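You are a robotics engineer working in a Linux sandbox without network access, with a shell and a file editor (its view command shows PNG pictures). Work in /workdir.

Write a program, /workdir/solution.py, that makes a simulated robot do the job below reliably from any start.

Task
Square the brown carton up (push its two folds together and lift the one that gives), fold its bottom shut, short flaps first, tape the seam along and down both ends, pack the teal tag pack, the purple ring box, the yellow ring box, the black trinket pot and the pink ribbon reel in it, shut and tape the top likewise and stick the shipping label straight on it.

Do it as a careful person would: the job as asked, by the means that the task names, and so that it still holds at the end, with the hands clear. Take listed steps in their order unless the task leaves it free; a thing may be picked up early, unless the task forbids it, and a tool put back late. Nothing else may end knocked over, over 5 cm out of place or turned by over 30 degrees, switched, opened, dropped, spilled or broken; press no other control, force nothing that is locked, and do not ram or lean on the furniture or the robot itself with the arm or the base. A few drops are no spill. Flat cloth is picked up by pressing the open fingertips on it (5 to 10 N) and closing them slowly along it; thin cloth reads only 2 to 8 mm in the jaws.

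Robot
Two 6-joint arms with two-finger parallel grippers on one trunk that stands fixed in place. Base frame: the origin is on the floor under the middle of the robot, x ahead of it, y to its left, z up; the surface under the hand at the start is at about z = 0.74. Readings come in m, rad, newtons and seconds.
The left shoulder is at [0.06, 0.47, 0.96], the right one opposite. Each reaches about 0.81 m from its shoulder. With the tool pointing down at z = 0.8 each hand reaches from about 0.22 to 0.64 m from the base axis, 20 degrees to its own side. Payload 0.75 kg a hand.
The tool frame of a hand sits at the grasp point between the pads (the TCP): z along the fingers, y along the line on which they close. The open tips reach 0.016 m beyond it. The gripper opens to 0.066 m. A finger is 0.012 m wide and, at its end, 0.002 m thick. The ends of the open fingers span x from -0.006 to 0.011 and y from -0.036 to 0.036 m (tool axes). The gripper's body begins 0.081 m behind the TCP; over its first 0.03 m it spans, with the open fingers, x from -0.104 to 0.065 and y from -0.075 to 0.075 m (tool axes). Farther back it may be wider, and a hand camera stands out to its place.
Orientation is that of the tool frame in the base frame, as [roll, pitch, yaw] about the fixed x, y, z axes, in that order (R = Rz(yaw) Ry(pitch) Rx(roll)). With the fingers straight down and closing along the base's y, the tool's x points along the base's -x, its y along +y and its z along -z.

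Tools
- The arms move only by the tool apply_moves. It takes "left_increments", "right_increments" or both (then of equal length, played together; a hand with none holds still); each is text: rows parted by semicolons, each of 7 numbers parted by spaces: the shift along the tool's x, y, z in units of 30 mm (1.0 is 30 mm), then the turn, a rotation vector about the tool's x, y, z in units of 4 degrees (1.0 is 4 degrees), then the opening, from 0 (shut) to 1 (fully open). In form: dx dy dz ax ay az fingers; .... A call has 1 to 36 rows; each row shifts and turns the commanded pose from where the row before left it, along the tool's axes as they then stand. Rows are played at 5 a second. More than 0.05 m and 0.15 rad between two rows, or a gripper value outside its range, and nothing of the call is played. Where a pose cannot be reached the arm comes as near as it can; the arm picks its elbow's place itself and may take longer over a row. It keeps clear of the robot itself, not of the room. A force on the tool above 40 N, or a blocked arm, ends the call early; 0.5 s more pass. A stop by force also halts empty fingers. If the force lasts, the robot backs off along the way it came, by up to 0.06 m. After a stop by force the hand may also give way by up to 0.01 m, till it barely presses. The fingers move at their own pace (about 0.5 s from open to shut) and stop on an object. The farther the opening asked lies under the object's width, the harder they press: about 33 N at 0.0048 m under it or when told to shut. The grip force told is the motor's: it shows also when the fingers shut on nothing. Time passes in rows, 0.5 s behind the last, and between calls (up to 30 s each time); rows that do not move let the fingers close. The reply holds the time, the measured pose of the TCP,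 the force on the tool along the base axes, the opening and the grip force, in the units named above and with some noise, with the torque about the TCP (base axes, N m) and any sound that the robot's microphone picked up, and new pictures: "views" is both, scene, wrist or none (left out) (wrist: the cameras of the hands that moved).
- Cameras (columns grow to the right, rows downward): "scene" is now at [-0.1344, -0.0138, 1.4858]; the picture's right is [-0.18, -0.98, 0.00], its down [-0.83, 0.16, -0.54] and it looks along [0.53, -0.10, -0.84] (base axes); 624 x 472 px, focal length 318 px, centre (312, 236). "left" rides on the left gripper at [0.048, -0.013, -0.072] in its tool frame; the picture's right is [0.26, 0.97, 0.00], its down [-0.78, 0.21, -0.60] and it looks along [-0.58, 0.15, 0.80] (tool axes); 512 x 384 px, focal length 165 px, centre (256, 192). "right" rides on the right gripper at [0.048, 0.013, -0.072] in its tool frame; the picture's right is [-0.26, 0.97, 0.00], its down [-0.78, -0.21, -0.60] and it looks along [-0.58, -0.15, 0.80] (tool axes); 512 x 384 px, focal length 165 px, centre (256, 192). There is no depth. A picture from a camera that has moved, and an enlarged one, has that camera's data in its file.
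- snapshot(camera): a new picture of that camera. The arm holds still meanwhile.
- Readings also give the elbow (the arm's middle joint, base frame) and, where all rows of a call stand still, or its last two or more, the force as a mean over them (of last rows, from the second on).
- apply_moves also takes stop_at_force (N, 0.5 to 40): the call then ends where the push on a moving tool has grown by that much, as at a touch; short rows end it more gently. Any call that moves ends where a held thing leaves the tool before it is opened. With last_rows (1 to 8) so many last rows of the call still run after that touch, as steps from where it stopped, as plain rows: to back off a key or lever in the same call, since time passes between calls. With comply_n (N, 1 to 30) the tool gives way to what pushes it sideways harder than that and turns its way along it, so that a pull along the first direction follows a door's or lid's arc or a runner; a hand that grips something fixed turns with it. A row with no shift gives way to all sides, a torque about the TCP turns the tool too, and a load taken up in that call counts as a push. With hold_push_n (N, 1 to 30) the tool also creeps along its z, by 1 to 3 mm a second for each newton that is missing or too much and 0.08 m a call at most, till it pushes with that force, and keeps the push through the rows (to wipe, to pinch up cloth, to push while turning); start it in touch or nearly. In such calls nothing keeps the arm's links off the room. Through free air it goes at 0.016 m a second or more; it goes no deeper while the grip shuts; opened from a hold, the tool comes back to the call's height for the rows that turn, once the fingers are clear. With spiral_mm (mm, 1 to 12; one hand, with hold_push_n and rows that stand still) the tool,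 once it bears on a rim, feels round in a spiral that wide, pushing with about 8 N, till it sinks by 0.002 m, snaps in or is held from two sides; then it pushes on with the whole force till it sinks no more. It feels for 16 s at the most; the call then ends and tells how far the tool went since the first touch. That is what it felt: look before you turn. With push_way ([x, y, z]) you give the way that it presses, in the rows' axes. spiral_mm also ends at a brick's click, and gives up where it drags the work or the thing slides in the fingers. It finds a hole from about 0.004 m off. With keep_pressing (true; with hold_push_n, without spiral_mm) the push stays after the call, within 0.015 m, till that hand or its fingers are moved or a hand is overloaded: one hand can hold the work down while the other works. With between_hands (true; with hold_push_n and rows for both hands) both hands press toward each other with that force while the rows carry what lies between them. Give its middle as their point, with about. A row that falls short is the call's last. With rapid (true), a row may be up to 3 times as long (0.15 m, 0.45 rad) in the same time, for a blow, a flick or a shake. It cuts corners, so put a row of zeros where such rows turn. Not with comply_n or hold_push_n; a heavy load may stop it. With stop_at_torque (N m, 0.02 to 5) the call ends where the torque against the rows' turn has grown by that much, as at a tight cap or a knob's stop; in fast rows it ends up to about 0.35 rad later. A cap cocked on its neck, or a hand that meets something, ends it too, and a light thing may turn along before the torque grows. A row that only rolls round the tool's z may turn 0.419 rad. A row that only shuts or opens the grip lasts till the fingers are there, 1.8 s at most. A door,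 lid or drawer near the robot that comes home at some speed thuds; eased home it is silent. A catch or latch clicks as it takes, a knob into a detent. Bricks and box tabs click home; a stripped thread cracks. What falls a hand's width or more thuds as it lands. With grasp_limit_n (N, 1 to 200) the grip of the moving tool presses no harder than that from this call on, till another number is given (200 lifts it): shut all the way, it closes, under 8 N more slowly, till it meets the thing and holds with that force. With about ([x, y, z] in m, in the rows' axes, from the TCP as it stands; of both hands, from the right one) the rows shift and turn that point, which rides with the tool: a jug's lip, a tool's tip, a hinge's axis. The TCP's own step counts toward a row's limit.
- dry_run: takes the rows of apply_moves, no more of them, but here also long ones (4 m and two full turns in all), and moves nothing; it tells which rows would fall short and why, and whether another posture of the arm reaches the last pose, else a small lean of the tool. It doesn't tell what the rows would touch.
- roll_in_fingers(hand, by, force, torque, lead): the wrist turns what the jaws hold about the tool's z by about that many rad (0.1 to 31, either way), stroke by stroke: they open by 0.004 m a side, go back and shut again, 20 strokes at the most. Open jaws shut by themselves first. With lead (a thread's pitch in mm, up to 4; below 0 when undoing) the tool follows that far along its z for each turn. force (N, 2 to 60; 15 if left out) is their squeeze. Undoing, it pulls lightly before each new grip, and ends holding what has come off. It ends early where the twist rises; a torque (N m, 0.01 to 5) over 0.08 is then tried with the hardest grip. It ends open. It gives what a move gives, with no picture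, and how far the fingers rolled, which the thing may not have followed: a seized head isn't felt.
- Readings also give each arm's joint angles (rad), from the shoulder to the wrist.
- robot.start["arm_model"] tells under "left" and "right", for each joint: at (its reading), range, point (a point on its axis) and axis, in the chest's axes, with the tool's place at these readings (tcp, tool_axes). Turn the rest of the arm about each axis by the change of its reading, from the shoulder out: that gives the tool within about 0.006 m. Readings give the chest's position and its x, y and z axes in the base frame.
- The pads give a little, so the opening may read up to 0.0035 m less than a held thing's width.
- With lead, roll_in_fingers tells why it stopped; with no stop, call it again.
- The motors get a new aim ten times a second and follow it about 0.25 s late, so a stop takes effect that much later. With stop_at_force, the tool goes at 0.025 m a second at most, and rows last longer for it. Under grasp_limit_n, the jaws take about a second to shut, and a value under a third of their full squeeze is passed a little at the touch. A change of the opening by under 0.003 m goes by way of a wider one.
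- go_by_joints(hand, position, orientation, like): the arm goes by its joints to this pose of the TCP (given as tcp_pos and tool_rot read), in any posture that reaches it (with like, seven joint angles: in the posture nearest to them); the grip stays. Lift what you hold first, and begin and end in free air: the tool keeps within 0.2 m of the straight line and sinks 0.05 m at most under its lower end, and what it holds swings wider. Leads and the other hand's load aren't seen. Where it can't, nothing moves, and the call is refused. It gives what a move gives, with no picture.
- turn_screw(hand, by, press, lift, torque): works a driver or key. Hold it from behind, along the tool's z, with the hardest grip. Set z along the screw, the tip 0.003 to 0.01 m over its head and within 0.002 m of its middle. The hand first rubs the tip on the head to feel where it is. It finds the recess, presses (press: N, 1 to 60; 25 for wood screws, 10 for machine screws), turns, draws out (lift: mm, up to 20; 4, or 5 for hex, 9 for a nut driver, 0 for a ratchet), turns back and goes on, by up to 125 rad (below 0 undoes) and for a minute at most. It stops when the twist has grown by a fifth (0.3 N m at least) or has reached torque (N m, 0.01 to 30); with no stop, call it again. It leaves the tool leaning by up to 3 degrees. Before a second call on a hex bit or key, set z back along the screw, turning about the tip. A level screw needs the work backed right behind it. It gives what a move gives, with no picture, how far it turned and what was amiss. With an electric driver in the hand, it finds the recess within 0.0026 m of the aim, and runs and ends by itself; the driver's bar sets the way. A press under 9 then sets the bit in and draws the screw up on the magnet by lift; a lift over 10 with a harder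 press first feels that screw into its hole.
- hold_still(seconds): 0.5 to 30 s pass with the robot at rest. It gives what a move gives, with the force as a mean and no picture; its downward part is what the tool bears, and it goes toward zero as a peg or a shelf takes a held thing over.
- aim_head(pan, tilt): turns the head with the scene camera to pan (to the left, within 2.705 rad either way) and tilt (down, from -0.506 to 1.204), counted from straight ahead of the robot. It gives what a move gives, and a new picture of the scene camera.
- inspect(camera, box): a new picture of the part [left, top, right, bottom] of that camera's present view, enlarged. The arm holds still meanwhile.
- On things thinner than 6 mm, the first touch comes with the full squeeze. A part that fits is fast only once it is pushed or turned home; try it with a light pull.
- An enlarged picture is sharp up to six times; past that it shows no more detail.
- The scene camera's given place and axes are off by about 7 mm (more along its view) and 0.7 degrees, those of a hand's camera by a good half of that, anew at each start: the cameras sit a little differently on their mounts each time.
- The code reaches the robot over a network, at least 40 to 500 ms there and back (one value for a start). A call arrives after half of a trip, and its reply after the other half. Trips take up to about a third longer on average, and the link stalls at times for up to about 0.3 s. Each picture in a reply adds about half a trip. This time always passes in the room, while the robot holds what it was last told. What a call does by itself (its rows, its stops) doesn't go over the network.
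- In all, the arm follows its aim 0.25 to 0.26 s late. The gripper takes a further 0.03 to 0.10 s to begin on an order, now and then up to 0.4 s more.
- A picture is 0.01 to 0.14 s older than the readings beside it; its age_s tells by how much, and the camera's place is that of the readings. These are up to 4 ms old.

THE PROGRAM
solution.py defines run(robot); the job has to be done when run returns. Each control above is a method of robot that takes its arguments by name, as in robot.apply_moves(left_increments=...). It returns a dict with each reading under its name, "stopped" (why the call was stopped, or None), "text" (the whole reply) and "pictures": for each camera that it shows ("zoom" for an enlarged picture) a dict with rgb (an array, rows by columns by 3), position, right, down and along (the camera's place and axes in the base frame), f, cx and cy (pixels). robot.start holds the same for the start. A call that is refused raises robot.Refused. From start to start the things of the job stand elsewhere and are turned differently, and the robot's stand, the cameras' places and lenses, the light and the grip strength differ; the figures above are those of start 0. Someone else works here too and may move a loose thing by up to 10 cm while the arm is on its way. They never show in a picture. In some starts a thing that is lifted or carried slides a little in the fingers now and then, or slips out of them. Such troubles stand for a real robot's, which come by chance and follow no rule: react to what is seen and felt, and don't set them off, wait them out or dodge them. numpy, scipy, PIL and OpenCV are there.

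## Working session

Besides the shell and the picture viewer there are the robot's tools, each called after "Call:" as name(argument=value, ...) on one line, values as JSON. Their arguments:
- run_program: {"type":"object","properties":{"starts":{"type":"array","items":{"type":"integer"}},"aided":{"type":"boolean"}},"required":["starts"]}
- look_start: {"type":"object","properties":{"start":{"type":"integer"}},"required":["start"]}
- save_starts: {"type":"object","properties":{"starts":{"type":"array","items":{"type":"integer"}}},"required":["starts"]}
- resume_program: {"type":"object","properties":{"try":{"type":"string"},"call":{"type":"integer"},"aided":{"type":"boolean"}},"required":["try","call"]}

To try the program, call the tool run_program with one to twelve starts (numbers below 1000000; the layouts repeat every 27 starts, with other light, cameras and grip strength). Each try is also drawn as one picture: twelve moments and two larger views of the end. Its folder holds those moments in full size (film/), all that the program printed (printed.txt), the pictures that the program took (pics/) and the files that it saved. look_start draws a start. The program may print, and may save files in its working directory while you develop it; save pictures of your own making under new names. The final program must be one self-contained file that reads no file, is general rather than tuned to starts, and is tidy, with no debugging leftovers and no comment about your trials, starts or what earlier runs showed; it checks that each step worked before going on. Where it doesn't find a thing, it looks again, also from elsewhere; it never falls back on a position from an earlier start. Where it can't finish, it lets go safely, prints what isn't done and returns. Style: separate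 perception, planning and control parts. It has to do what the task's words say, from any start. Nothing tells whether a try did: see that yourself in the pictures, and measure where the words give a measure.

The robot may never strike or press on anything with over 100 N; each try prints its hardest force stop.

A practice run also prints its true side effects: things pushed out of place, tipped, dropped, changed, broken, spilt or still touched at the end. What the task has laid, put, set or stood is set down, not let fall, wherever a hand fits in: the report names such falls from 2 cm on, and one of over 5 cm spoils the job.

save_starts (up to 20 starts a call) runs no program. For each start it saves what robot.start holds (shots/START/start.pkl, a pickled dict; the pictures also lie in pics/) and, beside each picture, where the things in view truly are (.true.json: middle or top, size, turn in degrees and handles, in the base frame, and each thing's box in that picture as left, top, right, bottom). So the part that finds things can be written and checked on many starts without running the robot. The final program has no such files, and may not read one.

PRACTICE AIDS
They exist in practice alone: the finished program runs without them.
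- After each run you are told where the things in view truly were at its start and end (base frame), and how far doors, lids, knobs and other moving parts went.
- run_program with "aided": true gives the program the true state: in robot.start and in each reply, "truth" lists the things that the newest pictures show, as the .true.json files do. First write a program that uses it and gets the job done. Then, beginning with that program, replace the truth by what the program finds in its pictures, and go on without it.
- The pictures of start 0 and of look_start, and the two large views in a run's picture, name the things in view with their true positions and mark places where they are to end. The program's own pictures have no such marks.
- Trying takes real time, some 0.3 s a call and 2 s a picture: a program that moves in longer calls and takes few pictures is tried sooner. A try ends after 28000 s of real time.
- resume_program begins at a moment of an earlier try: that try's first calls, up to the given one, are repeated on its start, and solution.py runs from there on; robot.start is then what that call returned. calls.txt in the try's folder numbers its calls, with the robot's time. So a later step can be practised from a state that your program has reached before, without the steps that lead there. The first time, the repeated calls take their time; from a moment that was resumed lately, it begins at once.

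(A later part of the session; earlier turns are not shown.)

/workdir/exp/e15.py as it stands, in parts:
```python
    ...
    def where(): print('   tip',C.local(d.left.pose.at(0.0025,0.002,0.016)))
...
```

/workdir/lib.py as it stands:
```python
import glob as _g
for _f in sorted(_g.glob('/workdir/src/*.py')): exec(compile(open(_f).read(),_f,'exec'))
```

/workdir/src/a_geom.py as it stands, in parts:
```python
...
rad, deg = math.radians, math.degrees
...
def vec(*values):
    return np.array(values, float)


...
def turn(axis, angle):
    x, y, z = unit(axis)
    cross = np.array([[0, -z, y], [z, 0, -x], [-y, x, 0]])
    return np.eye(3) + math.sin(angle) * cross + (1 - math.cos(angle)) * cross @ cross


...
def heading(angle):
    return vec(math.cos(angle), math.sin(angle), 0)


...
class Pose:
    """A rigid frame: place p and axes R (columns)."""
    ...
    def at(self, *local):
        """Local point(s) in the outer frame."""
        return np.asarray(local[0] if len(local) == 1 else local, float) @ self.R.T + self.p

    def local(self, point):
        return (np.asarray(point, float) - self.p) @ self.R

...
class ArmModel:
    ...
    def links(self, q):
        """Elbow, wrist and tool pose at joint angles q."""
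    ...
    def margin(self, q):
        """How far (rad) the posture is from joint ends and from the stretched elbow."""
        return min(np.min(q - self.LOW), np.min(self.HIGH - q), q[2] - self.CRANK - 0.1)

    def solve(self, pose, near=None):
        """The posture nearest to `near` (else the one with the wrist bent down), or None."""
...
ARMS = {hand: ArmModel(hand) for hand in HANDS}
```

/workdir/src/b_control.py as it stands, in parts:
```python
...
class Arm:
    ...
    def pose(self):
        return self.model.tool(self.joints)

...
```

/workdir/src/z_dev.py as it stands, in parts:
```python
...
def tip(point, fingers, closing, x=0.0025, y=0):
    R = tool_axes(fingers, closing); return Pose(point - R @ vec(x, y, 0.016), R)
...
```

Call:
resume_program(try="020_start7", call=29, aided=true)

```text
start 7: the program crashed; ended at 41 s after 3 calls; force stops 0; side effects: none; picture: runs/026_start7/film.png
truly, at the start (base frame, m): brown carton middle [0.419, -0.052, 0.742], turned -85.0 degrees; teal tag pack middle [0.54, 0.212, 0.76], turned -90.0 degrees; brown carton inside top [0.379, -0.055, 0.818], turned -85.0 degrees; purple ring box middle [0.369, 0.262, 0.768], turned -90.0 degrees; yellow ring box middle [0.369, 0.162, 0.768], turned -90.0 degrees; black trinket pot middle [0.456, 0.262, 0.771], turned -90.0 degrees; pink ribbon reel middle [0.456, 0.162, 0.761], turned -90.0 degrees; shipping label middle [0.66, 0.194, 0.815], turned -89.0 degrees; brown carton left bottom flap middle [0.336, -0.023, 0.748], turned to 0.0 degrees (shut 90.0, open 0.0); brown carton front bottom flap middle [0.335, -0.058, 0.742], turned to 0.0 degrees (shut 90.0, open 0.0); black work board middle [0.454, 0.212, 0.744], turned -90.0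 degrees; brown carton left wall middle [0.416, -0.017, 0.748], turned to 2.0 degrees (shut 90.0, open 0.0); brown carton back bottom flap middle [0.347, -0.208, 0.751], turned to 0.0 degrees (shut 90.0, open 0.0); brown carton back wall middle [0.431, -0.201, 0.751], turned to 178.0 degrees (shut 90.0, open 0.0); brown carton left top flap middle [0.496, -0.01, 0.748], turned to 0.0 degrees (shut 90.0, open 0.0); brown carton front top flap middle [0.502, -0.045, 0.742], turned to 0.0 degrees (shut 90.0, open 0.0)
truly, at the end (base frame, m): brown carton middle [0.419, -0.052, 0.742], turned -85.0 degrees; teal tag pack middle [0.54, 0.212, 0.76], turned -90.0 degrees; brown carton inside top [0.379, -0.055, 0.818], turned -85.0 degrees; purple ring box middle [0.369, 0.262, 0.768], turned -90.0 degrees; yellow ring box middle [0.369, 0.162, 0.768], turned -90.0 degrees; black trinket pot middle [0.456, 0.262, 0.771], turned -90.0 degrees; pink ribbon reel middle [0.456, 0.162, 0.761], turned -90.0 degrees; shipping label middle [0.66, 0.194, 0.815], turned -89.0 degrees; brown carton back wall middle [0.431, -0.201, 0.751], turned to 178.0 degrees (shut 90.0, open 0.0); brown carton front bottom flap middle [0.335, -0.058, 0.742], turned to 0.0 degrees (shut 90.0, open 0.0); brown carton left bottom flap middle [0.336, -0.023, 0.748], turned to 0.0 degrees (shut 90.0, open 0.0); brown carton back top flap middle [0.514, -0.194, 0.751], turned to 0.0 degrees (shut 90.0, open 0.0); brown carton back bottom flap middle [0.347, -0.208, 0.751], turned to 0.0 degrees (shut 90.0, open 0.0); brown carton right bottom flap middle [0.354, -0.242, 0.744], turned to -0.0 degrees (shut 90.0, open 0.0); brown carton front top flap middle [0.502, -0.045, 0.742], turned to 0.0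 degrees (shut 90.0, open 0.0); brown carton left wall middle [0.416, -0.017, 0.748], turned to 2.0 degrees (shut 90.0, open 0.0)
truly, parts that move: brown carton left bottom flap turns from 90 (shut) to 0 (open) degrees: 0 at the start, 0 to 0 on the way, 0 at the end; brown carton front bottom flap turns from 90 (shut) to 0 (open) degrees: 0 at the start, 0 to 0 on the way, 0 at the end; brown carton left wall turns from 90 (shut) to 0 (open) degrees: 2 at the start, 2 to 2 on the way, 2 at the end; brown carton back bottom flap turns from 90 (shut) to 0 (open) degrees: 0 at the start, 0 to 0 on the way, 0 at the end; brown carton back wall turns from 90 (shut) to 0 (open) degrees: 178 at the start, 178 to 178 on the way, 178 at the end; brown carton left top flap turns from 90 (shut) to 0 (open) degrees: 0 at the start, 0 to 0 on the way, 0 at the end; brown carton front top flap turns from 90 (shut) to 0 (open) degrees: 0 at the start, 0 to 0 on the way, 0 at the end; brown carton right bottom flap turns from 90 (shut) to 0 (open) degrees: -0 at the start, -0 to -0 on the way, -0 at the end
[(array([-74.,  45.,  86.,  41.,  27.,  22.]), np.float64(0.35)), (array([-68.,  47.,  82.,  34.,  26.,  35.]), np.float64(0.31))] [(array([ 35.,  39.,  94.,  20.,  42., 106.]), np.float64(0.47)), (array([ 12.,  32., 109.,  24.,  39.,  78.]), np.float64(0.57))]
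  MISS left 0.013 Pose([ 0.273  -0.0588  0.8225], z=[ 0.406 -0.341 -0.848], y=[ 0.65  -0.545  0.53 ]) time: 40.7
 , tilt: [-0.122, 0.881]
Traceback (most recent call last):
  File "solution.py", line 688, in run
    d.go({'left':L(0,-0.137,0.02),'right':Rr(0.09,0,0.025)},speed=0.08); show(d,'low'); where()
    ~~~~^^^^^^^^^^^^^^^^^^^^^^^^^^^^^^^^^^^^^^^^^^^^^^^^^^^^^^^^^^^^^^^
  File "solution.py", line 310, in go
    return self.move(goals, free=tuple(goals), **options)
           ~~~~~~~~~^^^^^^^^^^^^^^^^^^^^^^^^^^^^^^^^^^^^^
  File "solution.py", line 306, in move
    return self.play(paths, **options)
           ~~~~~~~~~^^^^^^^^^^^^^^^^^^
  File "solution.py", line 271, in play
    raise Trouble('the %s: %s' % (key, why))
<run_path>.Trouble: the left hand would fall short: row 2, 3 (row 2: the arm would meet the robot's body; short by 0.003 m and 0.0 rad; another posture of the arm reaches the last pose)
```

```bash
cd /workdir && cat > geo.py <<'E'
"""offline clearance model"""
from lib import *
def boxpts(x,y,z,n=4): return np.array([[a,b,c] for a in np.linspace(*x,n) for b in np.linspace(*y,n) for c in np.linspace(*z,n)])
def handpts(opening):
    g=opening/2; P=[]; N=[]
    for s in (-1,1):
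        for t in np.linspace(0,1,8):
            z=0.016-0.068*t
            for x in (-0.006-0.023*t,0.008+0.021*t):
                for y in (0,0.002+min(0.024,0.026*t)): P.append([x,s*(g+y),z]); N.append('finger')
        for p in boxpts((-0.029,0.029),(s*g,s*(g+0.026)),(-0.075,-0.052),2): P.append(p); N.append('finger')
    for n,b in (('rail',((-.025,.025),(-.076,.076),(-.10,-.075))),('d405',((-.12,-.07),(-.021,.021),(-.135,-.093))),('arm405',((-.07,-.02),(-.012,.012),(-.125,-.10))),('cube',((.04,.062),(-.022,.022),(-.097,-.072))),('motor',((-.04,.025),(-.025,.025),(-.135,-.10))),('wrist',((-.035,.035),(-.035,.035),(-.235,-.135)))):
        for p in boxpts(*b): P.append(p); N.append(n)
    return np.array(P),np.array(N)
def world(hand,pose,opening):
    P,N=handpts(opening); W=pose.at(P); q=ARMS[hand].solve(pose)
    if q is not None:
        el,wr,_=ARMS[hand].links(q); F=np.array([el+(wr-el)*t+o for t in np.linspace(0.3,1,8) for o in np.r_[np.eye(3),-np.eye(3)]*0.03])
        W=np.r_[W,F]; N=np.r_[N,['fore']*len(F)]
    return W,N
def boxdist(W,F,half):
    e=np.abs(F.local(W))-half; return np.linalg.norm(np.maximum(e,0),axis=1)+np.minimum(e.max(1),0)
PLATE=(Pose([-0.3,0,0.4]),vec(0.478,1,0.433))
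def report(hand,pose,opening=0.0,boxes={},tag='',skip=()):
    W,N=world(hand,pose,opening); q=ARMS[hand].solve(pose); out=[]
    for n,(F,h) in dict(plate=PLATE,table=(Pose([0.6,0,0.64]),vec(0.38,1,0.1)),**boxes).items():
        dd=boxdist(W,F,h); m=~np.isin(N,skip) if n!='plate' else np.ones(len(N),bool)
        if n=='table': m=N!='finger'
        k=np.where(m)[0][dd[m].argmin()]
        if dd[k]<0.04: out.append('%s/%s %d'%(n,N[k],dd[k]*1000))
    print(tag,hand[0],None if q is None else (np.degrees(q).round(0).astype(int).tolist(),round(float(ARMS[hand].margin(q)),2)),*out,sep=' | ')
def between(Pl,ol,Pr,orr):
    A,Na=world('left',Pl,ol); B,Nb=world('right',Pr,orr); D=np.linalg.norm(A[:,None]-B[None],axis=2); i,j=np.unravel_index(D.argmin(),D.shape); return round(D.min()*1000),str(Na[i]),str(Nb[j])
E
cat > tmp/t.py <<'E'
import sys; sys.path.insert(0,'.')
from geo import *
for cx,cy,yaw in ((0.419,-0.052,-85),(0.44,-0.11,-90)):
  u=heading(rad(yaw)); v=np.cross(Z,u); C=Pose([cx,cy,0.74],np.column_stack([u,v,Z]))
  for psi in (-25,-45,-60):
    for sg in (1,-1):
        w=turn(Z,rad(psi))@v; tau=35
        def L(uu,vv,h): return tip(C.at(uu,vv,h),w*math.sin(rad(tau))-Z*math.cos(rad(tau)),sg*w,x=0.0025,y=0.002*sg)
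        report('left',L(0,-0.137,0.003),tag='%s %d %d'%(cx,psi,sg)); report('left',L(0,-0.075,0.003),tag='     ')
E
python3 tmp/t.py
```

```text
0.419 -25 1 | l | ([-78, 50, 78, 47, 42, -2], 0.26) | plate/rail -27
      | l | ([-71, 52, 74, 45, 39, 7], 0.23) | plate/d405 32 | table/rail 32
0.419 -25 -1 | l | ([-78, 50, 79, -132, -41, -2], 0.27) | plate/rail -25
      | l | ([-71, 52, 76, -134, -38, 6], 0.24) | plate/rail 36 | table/rail 32
0.419 -45 1 | l | ([-75, 46, 88, 51, 25, 12], 0.34) | plate/d405 -13 | table/rail 34
      | l | ([-67, 48, 84, 44, 22, 25], 0.31) | plate/d405 15 | table/rail 32
0.419 -45 -1 | l | ([-74, 45, 89, -128, -24, 12], 0.35) | plate/rail -9 | table/rail 33
      | l | ([-67, 47, 84, 44, 22, -155], 0.2) | table/rail 32
0.419 -60 1 | l | ([-71, 44, 93, 44, 13, 34], 0.38) | plate/d405 -13 | table/rail 32
      | l | ([-64, 46, 87, 23, 13, 60], 0.33) | plate/d405 13 | table/rail 32
0.419 -60 -1 | l | ([-70, 44, 93, 43, 13, -145], 0.36) | plate/cube 7 | table/rail 32
      | l | ([-63, 46, 87, 22, 13, -118], 0.33) | table/rail 32
0.44 -25 1 | l | ([-76, 58, 63, 40, 44, 13], 0.13) | plate/rail -4 | table/rail 35
      | l | ([-70, 62, 54, 36, 44, 23], 0.06) | table/rail 32
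0.44 -25 -1 | l | ([-76, 57, 64, -139, -43, 12], 0.15) | plate/rail -2 | table/rail 34
      | l | ([-70, 61, 56, 36, 43, -158], 0.08) | table/rail 32
0.44 -45 1 | l | ([-73, 52, 74, 37, 27, 33], 0.23) | plate/d405 -13 | table/rail 32
      | l | ([-66, 56, 65, 27, 28, 48], 0.16) | plate/d405 32 | table/rail 32
0.44 -45 -1 | l | ([-72, 52, 75, 37, 26, -147], 0.23) | plate/rail 16 | table/rail 32
      | l | ([-66, 56, 66, 27, 27, -132], 0.16) | table/rail 32
0.44 -60 1 | l | ([-69, 51, 78, 18, 18, 65], 0.26) | plate/d405 -13 | table/rail 32
      | l | ([-63, 55, 69, 5, 22, 83], 0.18) | plate/d405 33 | table/rail 32
0.44 -60 -1 | l | ([-69, 50, 78, 17, 18, -113], 0.26) | plate/cube 31 | table/rail 32
      | l | ([-63, 55, 69, 4, 22, -96], 0.18) | table/rail 32
```

```bash
cd /workdir && ls && wc -l src/*.py
```

```text
build.py
exp
geo.py
lib.py
mont.py
pics
runs
shots
solution.py
src
start0
tmp
tr.py
vt.py
  171 src/a_geom.py
  173 src/b_control.py
  202 src/c_cameras.py
   32 src/p_job.py
   97 src/z_dev.py
  675 total
```

```bash
cd /workdir && cat src/a_geom.py src/b_control.py
```

```text
import math

import cv2
import numpy as np
from scipy import ndimage, optimize, sparse
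from scipy.spatial.transform import Rotation

# ======================================================================================
# Geometry and kinematics
# ======================================================================================

X, Y, Z = np.eye(3)
HANDS = ('left', 'right')
TABLE = 0.74
rad, deg = math.radians, math.degrees


class Trouble(Exception):
    """A step could not be done."""


def vec(*values):
    return np.array(values, float)


def unit(v):
    return np.asarray(v, float) / np.linalg.norm(v)


def turn(axis, angle):
    x, y, z = unit(axis)
    cross = np.array([[0, -z, y], [z, 0, -x], [-y, x, 0]])
    return np.eye(3) + math.sin(angle) * cross + (1 - math.cos(angle)) * cross @ cross


def rotvec(matrix):
    return Rotation.from_matrix(matrix).as_rotvec()


def wrap(angle, period=2 * math.pi):
    return (angle + period / 2) % period - period / 2


def heading(angle):
    return vec(math.cos(angle), math.sin(angle), 0)


def bearing(v):
    return math.atan2(v[1], v[0])


class Pose:
    """A rigid frame: place p and axes R (columns)."""

    def __init__(self, p=(0, 0, 0), R=None):
        self.p = np.array(p, float)
        self.R = np.eye(3) if R is None else np.array(R, float)

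    def __matmul__(self, other):
        return Pose(self.p + self.R @ other.p, self.R @ other.R)

    def __repr__(self):
        return 'Pose(%s, z=%s, y=%s)' % (self.p.round(4), self.R[:, 2].round(3), self.R[:, 1].round(3))

    def inv(self):
        return Pose(-self.R.T @ self.p, self.R.T)

    def at(self, *local):
        """Local point(s) in the outer frame."""
        return np.asarray(local[0] if len(local) == 1 else local, float) @ self.R.T + self.p

    def local(self, point):
        return (np.asarray(point, float) - self.p) @ self.R

    def shifted(self, shift):
        return Pose(self.p + shift, self.R)

    def turned(self, axis, angle, about=None):
        about = self.p if about is None else about
        R = turn(axis, angle)
        return Pose(about + R @ (self.p - about), R @ self.R)

    def toward(self, other, share):
        step = Rotation.from_rotvec(share * rotvec(self.R.T @ other.R)).as_matrix()
        return Pose(self.p + share * (other.p - self.p), self.R @ step)

    def gap(self, other):
        return np.linalg.norm(other.p - self.p), np.linalg.norm(rotvec(self.R.T @ other.R))


def nudge(six):
    """The pose given by a shift and a rotation vector."""
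    return Pose(six[:3], Rotation.from_rotvec(six[3:6]).as_matrix())


def tool_axes(fingers, closing):
    """Tool axes with z along `fingers` and y as near to `closing` as can be."""
    z = unit(fingers)
    y = unit(closing - z * (closing @ z))
    return np.column_stack([np.cross(y, z), y, z])


class ArmModel:
    """Closed-form kinematics of one arm, with the joints counted as on the right arm."""

    UPPER, FORE, HAND, CRANK = 0.3059, 0.300, 0.1997, 0.1965
    LOW = vec(-2.9, -1.73, 0.1, -2.9, -1.75, -2.9)
    HIGH = vec(2.9, 1.14, 3.0, 2.9, 2.1, 2.9)
    FLANGE = np.array([[0., 0, 1], [0, 1, 0], [-1, 0, 0]])

    def __init__(self, hand):
        side = -1 if hand == 'left' else 1
        self.shoulder = vec(0.06, -0.47 * side, 0.96)
        self.signs = vec(side, 1, 1, side, 1, side)

    def from_reading(self, angles):
        return np.delete(np.asarray(angles, float), 2) * self.signs

    def to_reading(self, q):
        return [float(a) for a in np.insert(q * self.signs, 2, 0.0)]

    def links(self, q):
        """Elbow, wrist and tool pose at joint angles q."""
        waist = turn(Z, q[0])
        lean = q[1] + self.CRANK
        elbow = self.shoulder + self.UPPER * waist @ vec(math.sin(lean), 0, math.cos(lean))
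        fore = waist @ turn(Y, q[1] + q[2] - math.pi / 2)
        wrist = elbow + self.FORE * fore[:, 0]
        R = fore @ turn(X, q[3]) @ turn(Y, q[4]) @ turn(X, q[5]) @ self.FLANGE
        return elbow, wrist, Pose(wrist + self.HAND * R[:, 2], R)

    def tool(self, q):
        return self.links(q)[2]

    def torques(self, q, force, point):
        """Joint torques that exert the force at a point given in the tool's frame."""
        here = self.tool(q).at(point)
        return np.array([(self.tool(q + step).at(point) - here) @ force / 1e-5 for step in 1e-5 * np.eye(6)])

    def postures(self, pose):
        """Both wrist postures that reach the pose (joint limits aside), or none."""
        d = pose.p - self.HAND * pose.R[:, 2] - self.shoulder
        span = np.linalg.norm(d)
        if not 0.03 < span < self.UPPER + self.FORE:
            return []
        inner = math.acos((self.UPPER ** 2 + span ** 2 - self.FORE ** 2) / (2 * self.UPPER * span))
        knee = math.acos((self.UPPER ** 2 + self.FORE ** 2 - span ** 2) / (2 * self.UPPER * self.FORE))
        lean = math.atan2(math.hypot(d[0], d[1]), d[2]) - inner
        q0, q1, q2 = bearing(d), lean - self.CRANK, math.pi - knee + self.CRANK
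        M = (turn(Z, q0) @ turn(Y, q1 + q2 - math.pi / 2)).T @ pose.R @ self.FLANGE.T
        bend = math.acos(np.clip(M[0, 0], -1, 1))
        q3, q5 = math.atan2(M[1, 0], -M[2, 0]), math.atan2(M[0, 1], M[0, 2])
        return [vec(q0, q1, q2, q3, bend, q5),
                vec(q0, q1, q2, wrap(q3 + math.pi), -bend, wrap(q5 + math.pi))]

    def margin(self, q):
        """How far (rad) the posture is from joint ends and from the stretched elbow."""
        return min(np.min(q - self.LOW), np.min(self.HIGH - q), q[2] - self.CRANK - 0.1)

    def solve(self, pose, near=None):
        """The posture nearest to `near` (else the one with the wrist bent down), or None."""
        options = self.postures(pose)
        if not options:
            return None
        if near is None:
            return min(options, key=lambda q: abs(q[3]) + 10 * (self.margin(q) < 0))
        options = [near + wrap(q - near) for q in options]
        return min(options, key=lambda q: np.abs(q - near).sum())


ARMS = {hand: ArmModel(hand) for hand in HANDS}
# ======================================================================================
# Control: absolute moves on top of the robot's incremental rows
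# ======================================================================================

FULL_OPENING = 0.066


class Arm:
    """One arm's state: where it is meant to be and what its motors were last told."""

    PLAY = vec(0.005, 0.011, 0.0085, 0.004, 0.0035, 0.006)  # how far each joint trails, by friction
    STIFFNESS = vec(80, 250, 250, 50, 80, 30)  # N m / rad

    def __init__(self, hand, reading):
        self.hand, self.model = hand, ARMS[hand]
        self.offsets = np.zeros(6)  # true joint angles less their readings
        self.lead = np.zeros(6)
        self.strain = np.zeros(6)  # what the joints are told beyond their place, to bear or exert a force
        self.opening = FULL_OPENING
        self.read(reading)
        self.anchor(1.0, self.joints)

    def read(self, reading):
        self.read_joints = self.model.from_reading(reading[self.hand + '_joint angles'])
        self.width = reading[self.hand + '_gripper_width']
        self.force = np.array(reading[self.hand + '_ft_force'])

    @property
    def joints(self):
        return self.read_joints + self.offsets

    @property
    def pose(self):
        return self.model.tool(self.joints)

    @property
    def aim(self):
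        return self.model.tool(self.posture)

    def anchor(self, share, posture=None):
        """Take it that the present command stands for a posture this much nearer to the measured one."""
        posture = self.posture if posture is None else posture
        self.posture = self.model.solve(self.model.tool(posture).toward(self.pose, share), self.joints)
        if self.posture is None:
            self.posture = self.joints
        self.command = self.model.tool(self.posture - self.offsets + self.lead + self.strain)

    def plan(self, poses):
        """The postures along the poses; raises where one is out of reach."""
        postures, q = [], self.posture
        for pose in poses:
            q = self.model.solve(pose, q)
            if q is None or self.model.margin(q) < 0:
                raise Trouble('the %s hand cannot reach %s %s' % (self.hand, pose, q))
            postures.append(q)
        return postures

    def row(self, posture, opening, push=None):
        """The increment that takes the arm to the posture, each joint led by its play."""
        self.lead = np.clip(self.lead + 8 * (posture - self.posture), -self.PLAY, self.PLAY)
        self.strain = np.zeros(6) if push is None else self.model.torques(posture, push, np.zeros(3)) / self.STIFFNESS
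        command = self.model.tool(posture - self.offsets + self.lead + self.strain)
        step = self.command.inv() @ command
        self.posture, self.command, self.opening = posture, command, opening
        values = [*(step.p / 0.03), *(rotvec(step.R) / rad(4)), np.clip(opening / FULL_OPENING, 0, 1)]
        return ' '.join('%.4f' % v for v in values)


class Driver:
    """Plays paths of true, absolute tool poses with one or both arms."""

    ROW_TIME, MAX_ROWS = 0.2, 36

    def __init__(self, robot):
        self.robot = robot
        self.reading = robot.start
        self.arms = {hand: Arm(hand, robot.start) for hand in HANDS}
        self.left, self.right = self.arms['left'], self.arms['right']

    def call(self, name, **arguments):
        reply = getattr(self.robot, name)(**arguments)
        if 'left_joint angles' in reply:
            self.reading = reply
            for arm in self.arms.values():
                arm.read(reply)
        return reply

    def play(self, paths, free=(), **options):
        """Play {hand: [(posture, opening), ...]}, one a row. Returns why it was stopped, or None.

        The hands in `free` touch nothing at the end, so their miss there corrects later commands.
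        """
        count = max(len(path) for path in paths.values())
        for first in range(0, count, self.MAX_ROWS):
            rows = range(first, min(count, first + self.MAX_ROWS))
            texts = {hand + '_increments': '; '.join(self.arms[hand].row(*path[min(k, len(path) - 1)]) for k in rows)
                     for hand, path in paths.items()}
            for key, why in self.call('dry_run', **texts).items():
                if key.endswith('would fall short') and why:
                    raise Trouble('the %s: %s' % (key, why))
            stopped = self.call('apply_moves', views='none', **texts, **options)['stopped']
            if stopped:
                for hand in paths:
                    self.arms[hand].lead[:] = self.arms[hand].strain[:] = 0
                    self.arms[hand].anchor(1.0)
                return stopped
        for hand in free:
            arm = self.arms[hand]
            miss = arm.pose.gap(arm.aim)[0]
            if miss > 0.012: print('  MISS', hand, round(miss, 3), arm.aim, self.reading['text'][:300].split('left_tcp')[0], self.reading['text'].split('head pan')[1])  # DEV
            arm.anchor(0.6 * min(1.0, 0.012 / max(miss, 1e-6)))
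        return None

    def move(self, goals, speed=0.12, spin=0.55, rest=0, push={}, **options):
        """Move the hands in step along straight legs: {hand: pose or [pose or (pose, opening), ...]}."""
        legs = {}
        for hand, points in goals.items():
            opening, legs[hand] = self.arms[hand].opening, []
            for point in points if isinstance(points, list) else [points]:
                pose, opening = point if isinstance(point, tuple) else (point, opening)
                legs[hand].append((pose, opening))
        steps = {hand: [] for hand in goals}
        last = {hand: self.arms[hand].aim for hand in goals}
        for k in range(max(len(leg) for leg in legs.values())):
            now = {hand: leg[min(k, len(leg) - 1)] for hand, leg in legs.items()}
            gaps = [last[hand].gap(pose) for hand, (pose, _) in now.items()]
            rows = max(1, *(math.ceil(max(d / speed, a / spin) / self.ROW_TIME - 1e-6) for d, a in gaps))
            for hand, (pose, opening) in now.items():
                steps[hand] += [(last[hand].toward(pose, (i + 1) / rows), opening) for i in range(rows)]
                last[hand] = pose
        paths = {}
        for hand, path in steps.items():
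            poses, openings = zip(*path, *[path[-1]] * rest)
            paths[hand] = [(q, opening, push.get(hand)) for q, opening in zip(self.arms[hand].plan(poses), openings)]
        return self.play(paths, **options)

    def go(self, goals, **options):
        """Like move, for paths that end in free air."""
        return self.move(goals, free=tuple(goals), **options)

    def settle(self, goals, tolerance=0.002, tries=2):
        """Correct the hands, in free air, until they stand at the goals."""
        for _ in range(tries):
            off = {hand: goal for hand, goal in goals.items() if self.arms[hand].pose.gap(goal)[0] > tolerance}
            if not off:
                break
            for hand in off:
                self.arms[hand].anchor(0.6)
            self.go(off)

    def grip(self, hand, width, **options):
        arm = self.arms[hand]
        self.play({hand: [(arm.posture, width)]}, **options)
        return arm.width

    def glide(self, goals, speed=0.17, spin=0.55):
        """Go through free air along straight lines in joint space: {hand: pose, posture or a list of them}."""
        paths = {}
        for hand, points in goals.items():
            arm = self.arms[hand]
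            q, paths[hand] = arm.posture, []
            for point in points if isinstance(points, list) else [points]:
                goal = arm.model.solve(point) if isinstance(point, Pose) else point
                if goal is None or arm.model.margin(goal) < 0:
                    raise Trouble('the %s hand cannot reach %s %s' % (hand, point, goal))
                fine = [arm.model.tool(q + (goal - q) * s) for s in np.linspace(0, 1, 21)]
                seconds = 20 * max(max(d / speed, a / spin) for d, a in map(Pose.gap, fine, fine[1:]))
                rows = max(1, math.ceil(max(seconds, np.abs(goal - q).max() / (2 * spin)) / self.ROW_TIME))
                paths[hand] += [(q + (goal - q) * (i + 1) / rows, arm.opening) for i in range(rows)]
                q = goal
        return self.play(paths, free=tuple(goals))
```

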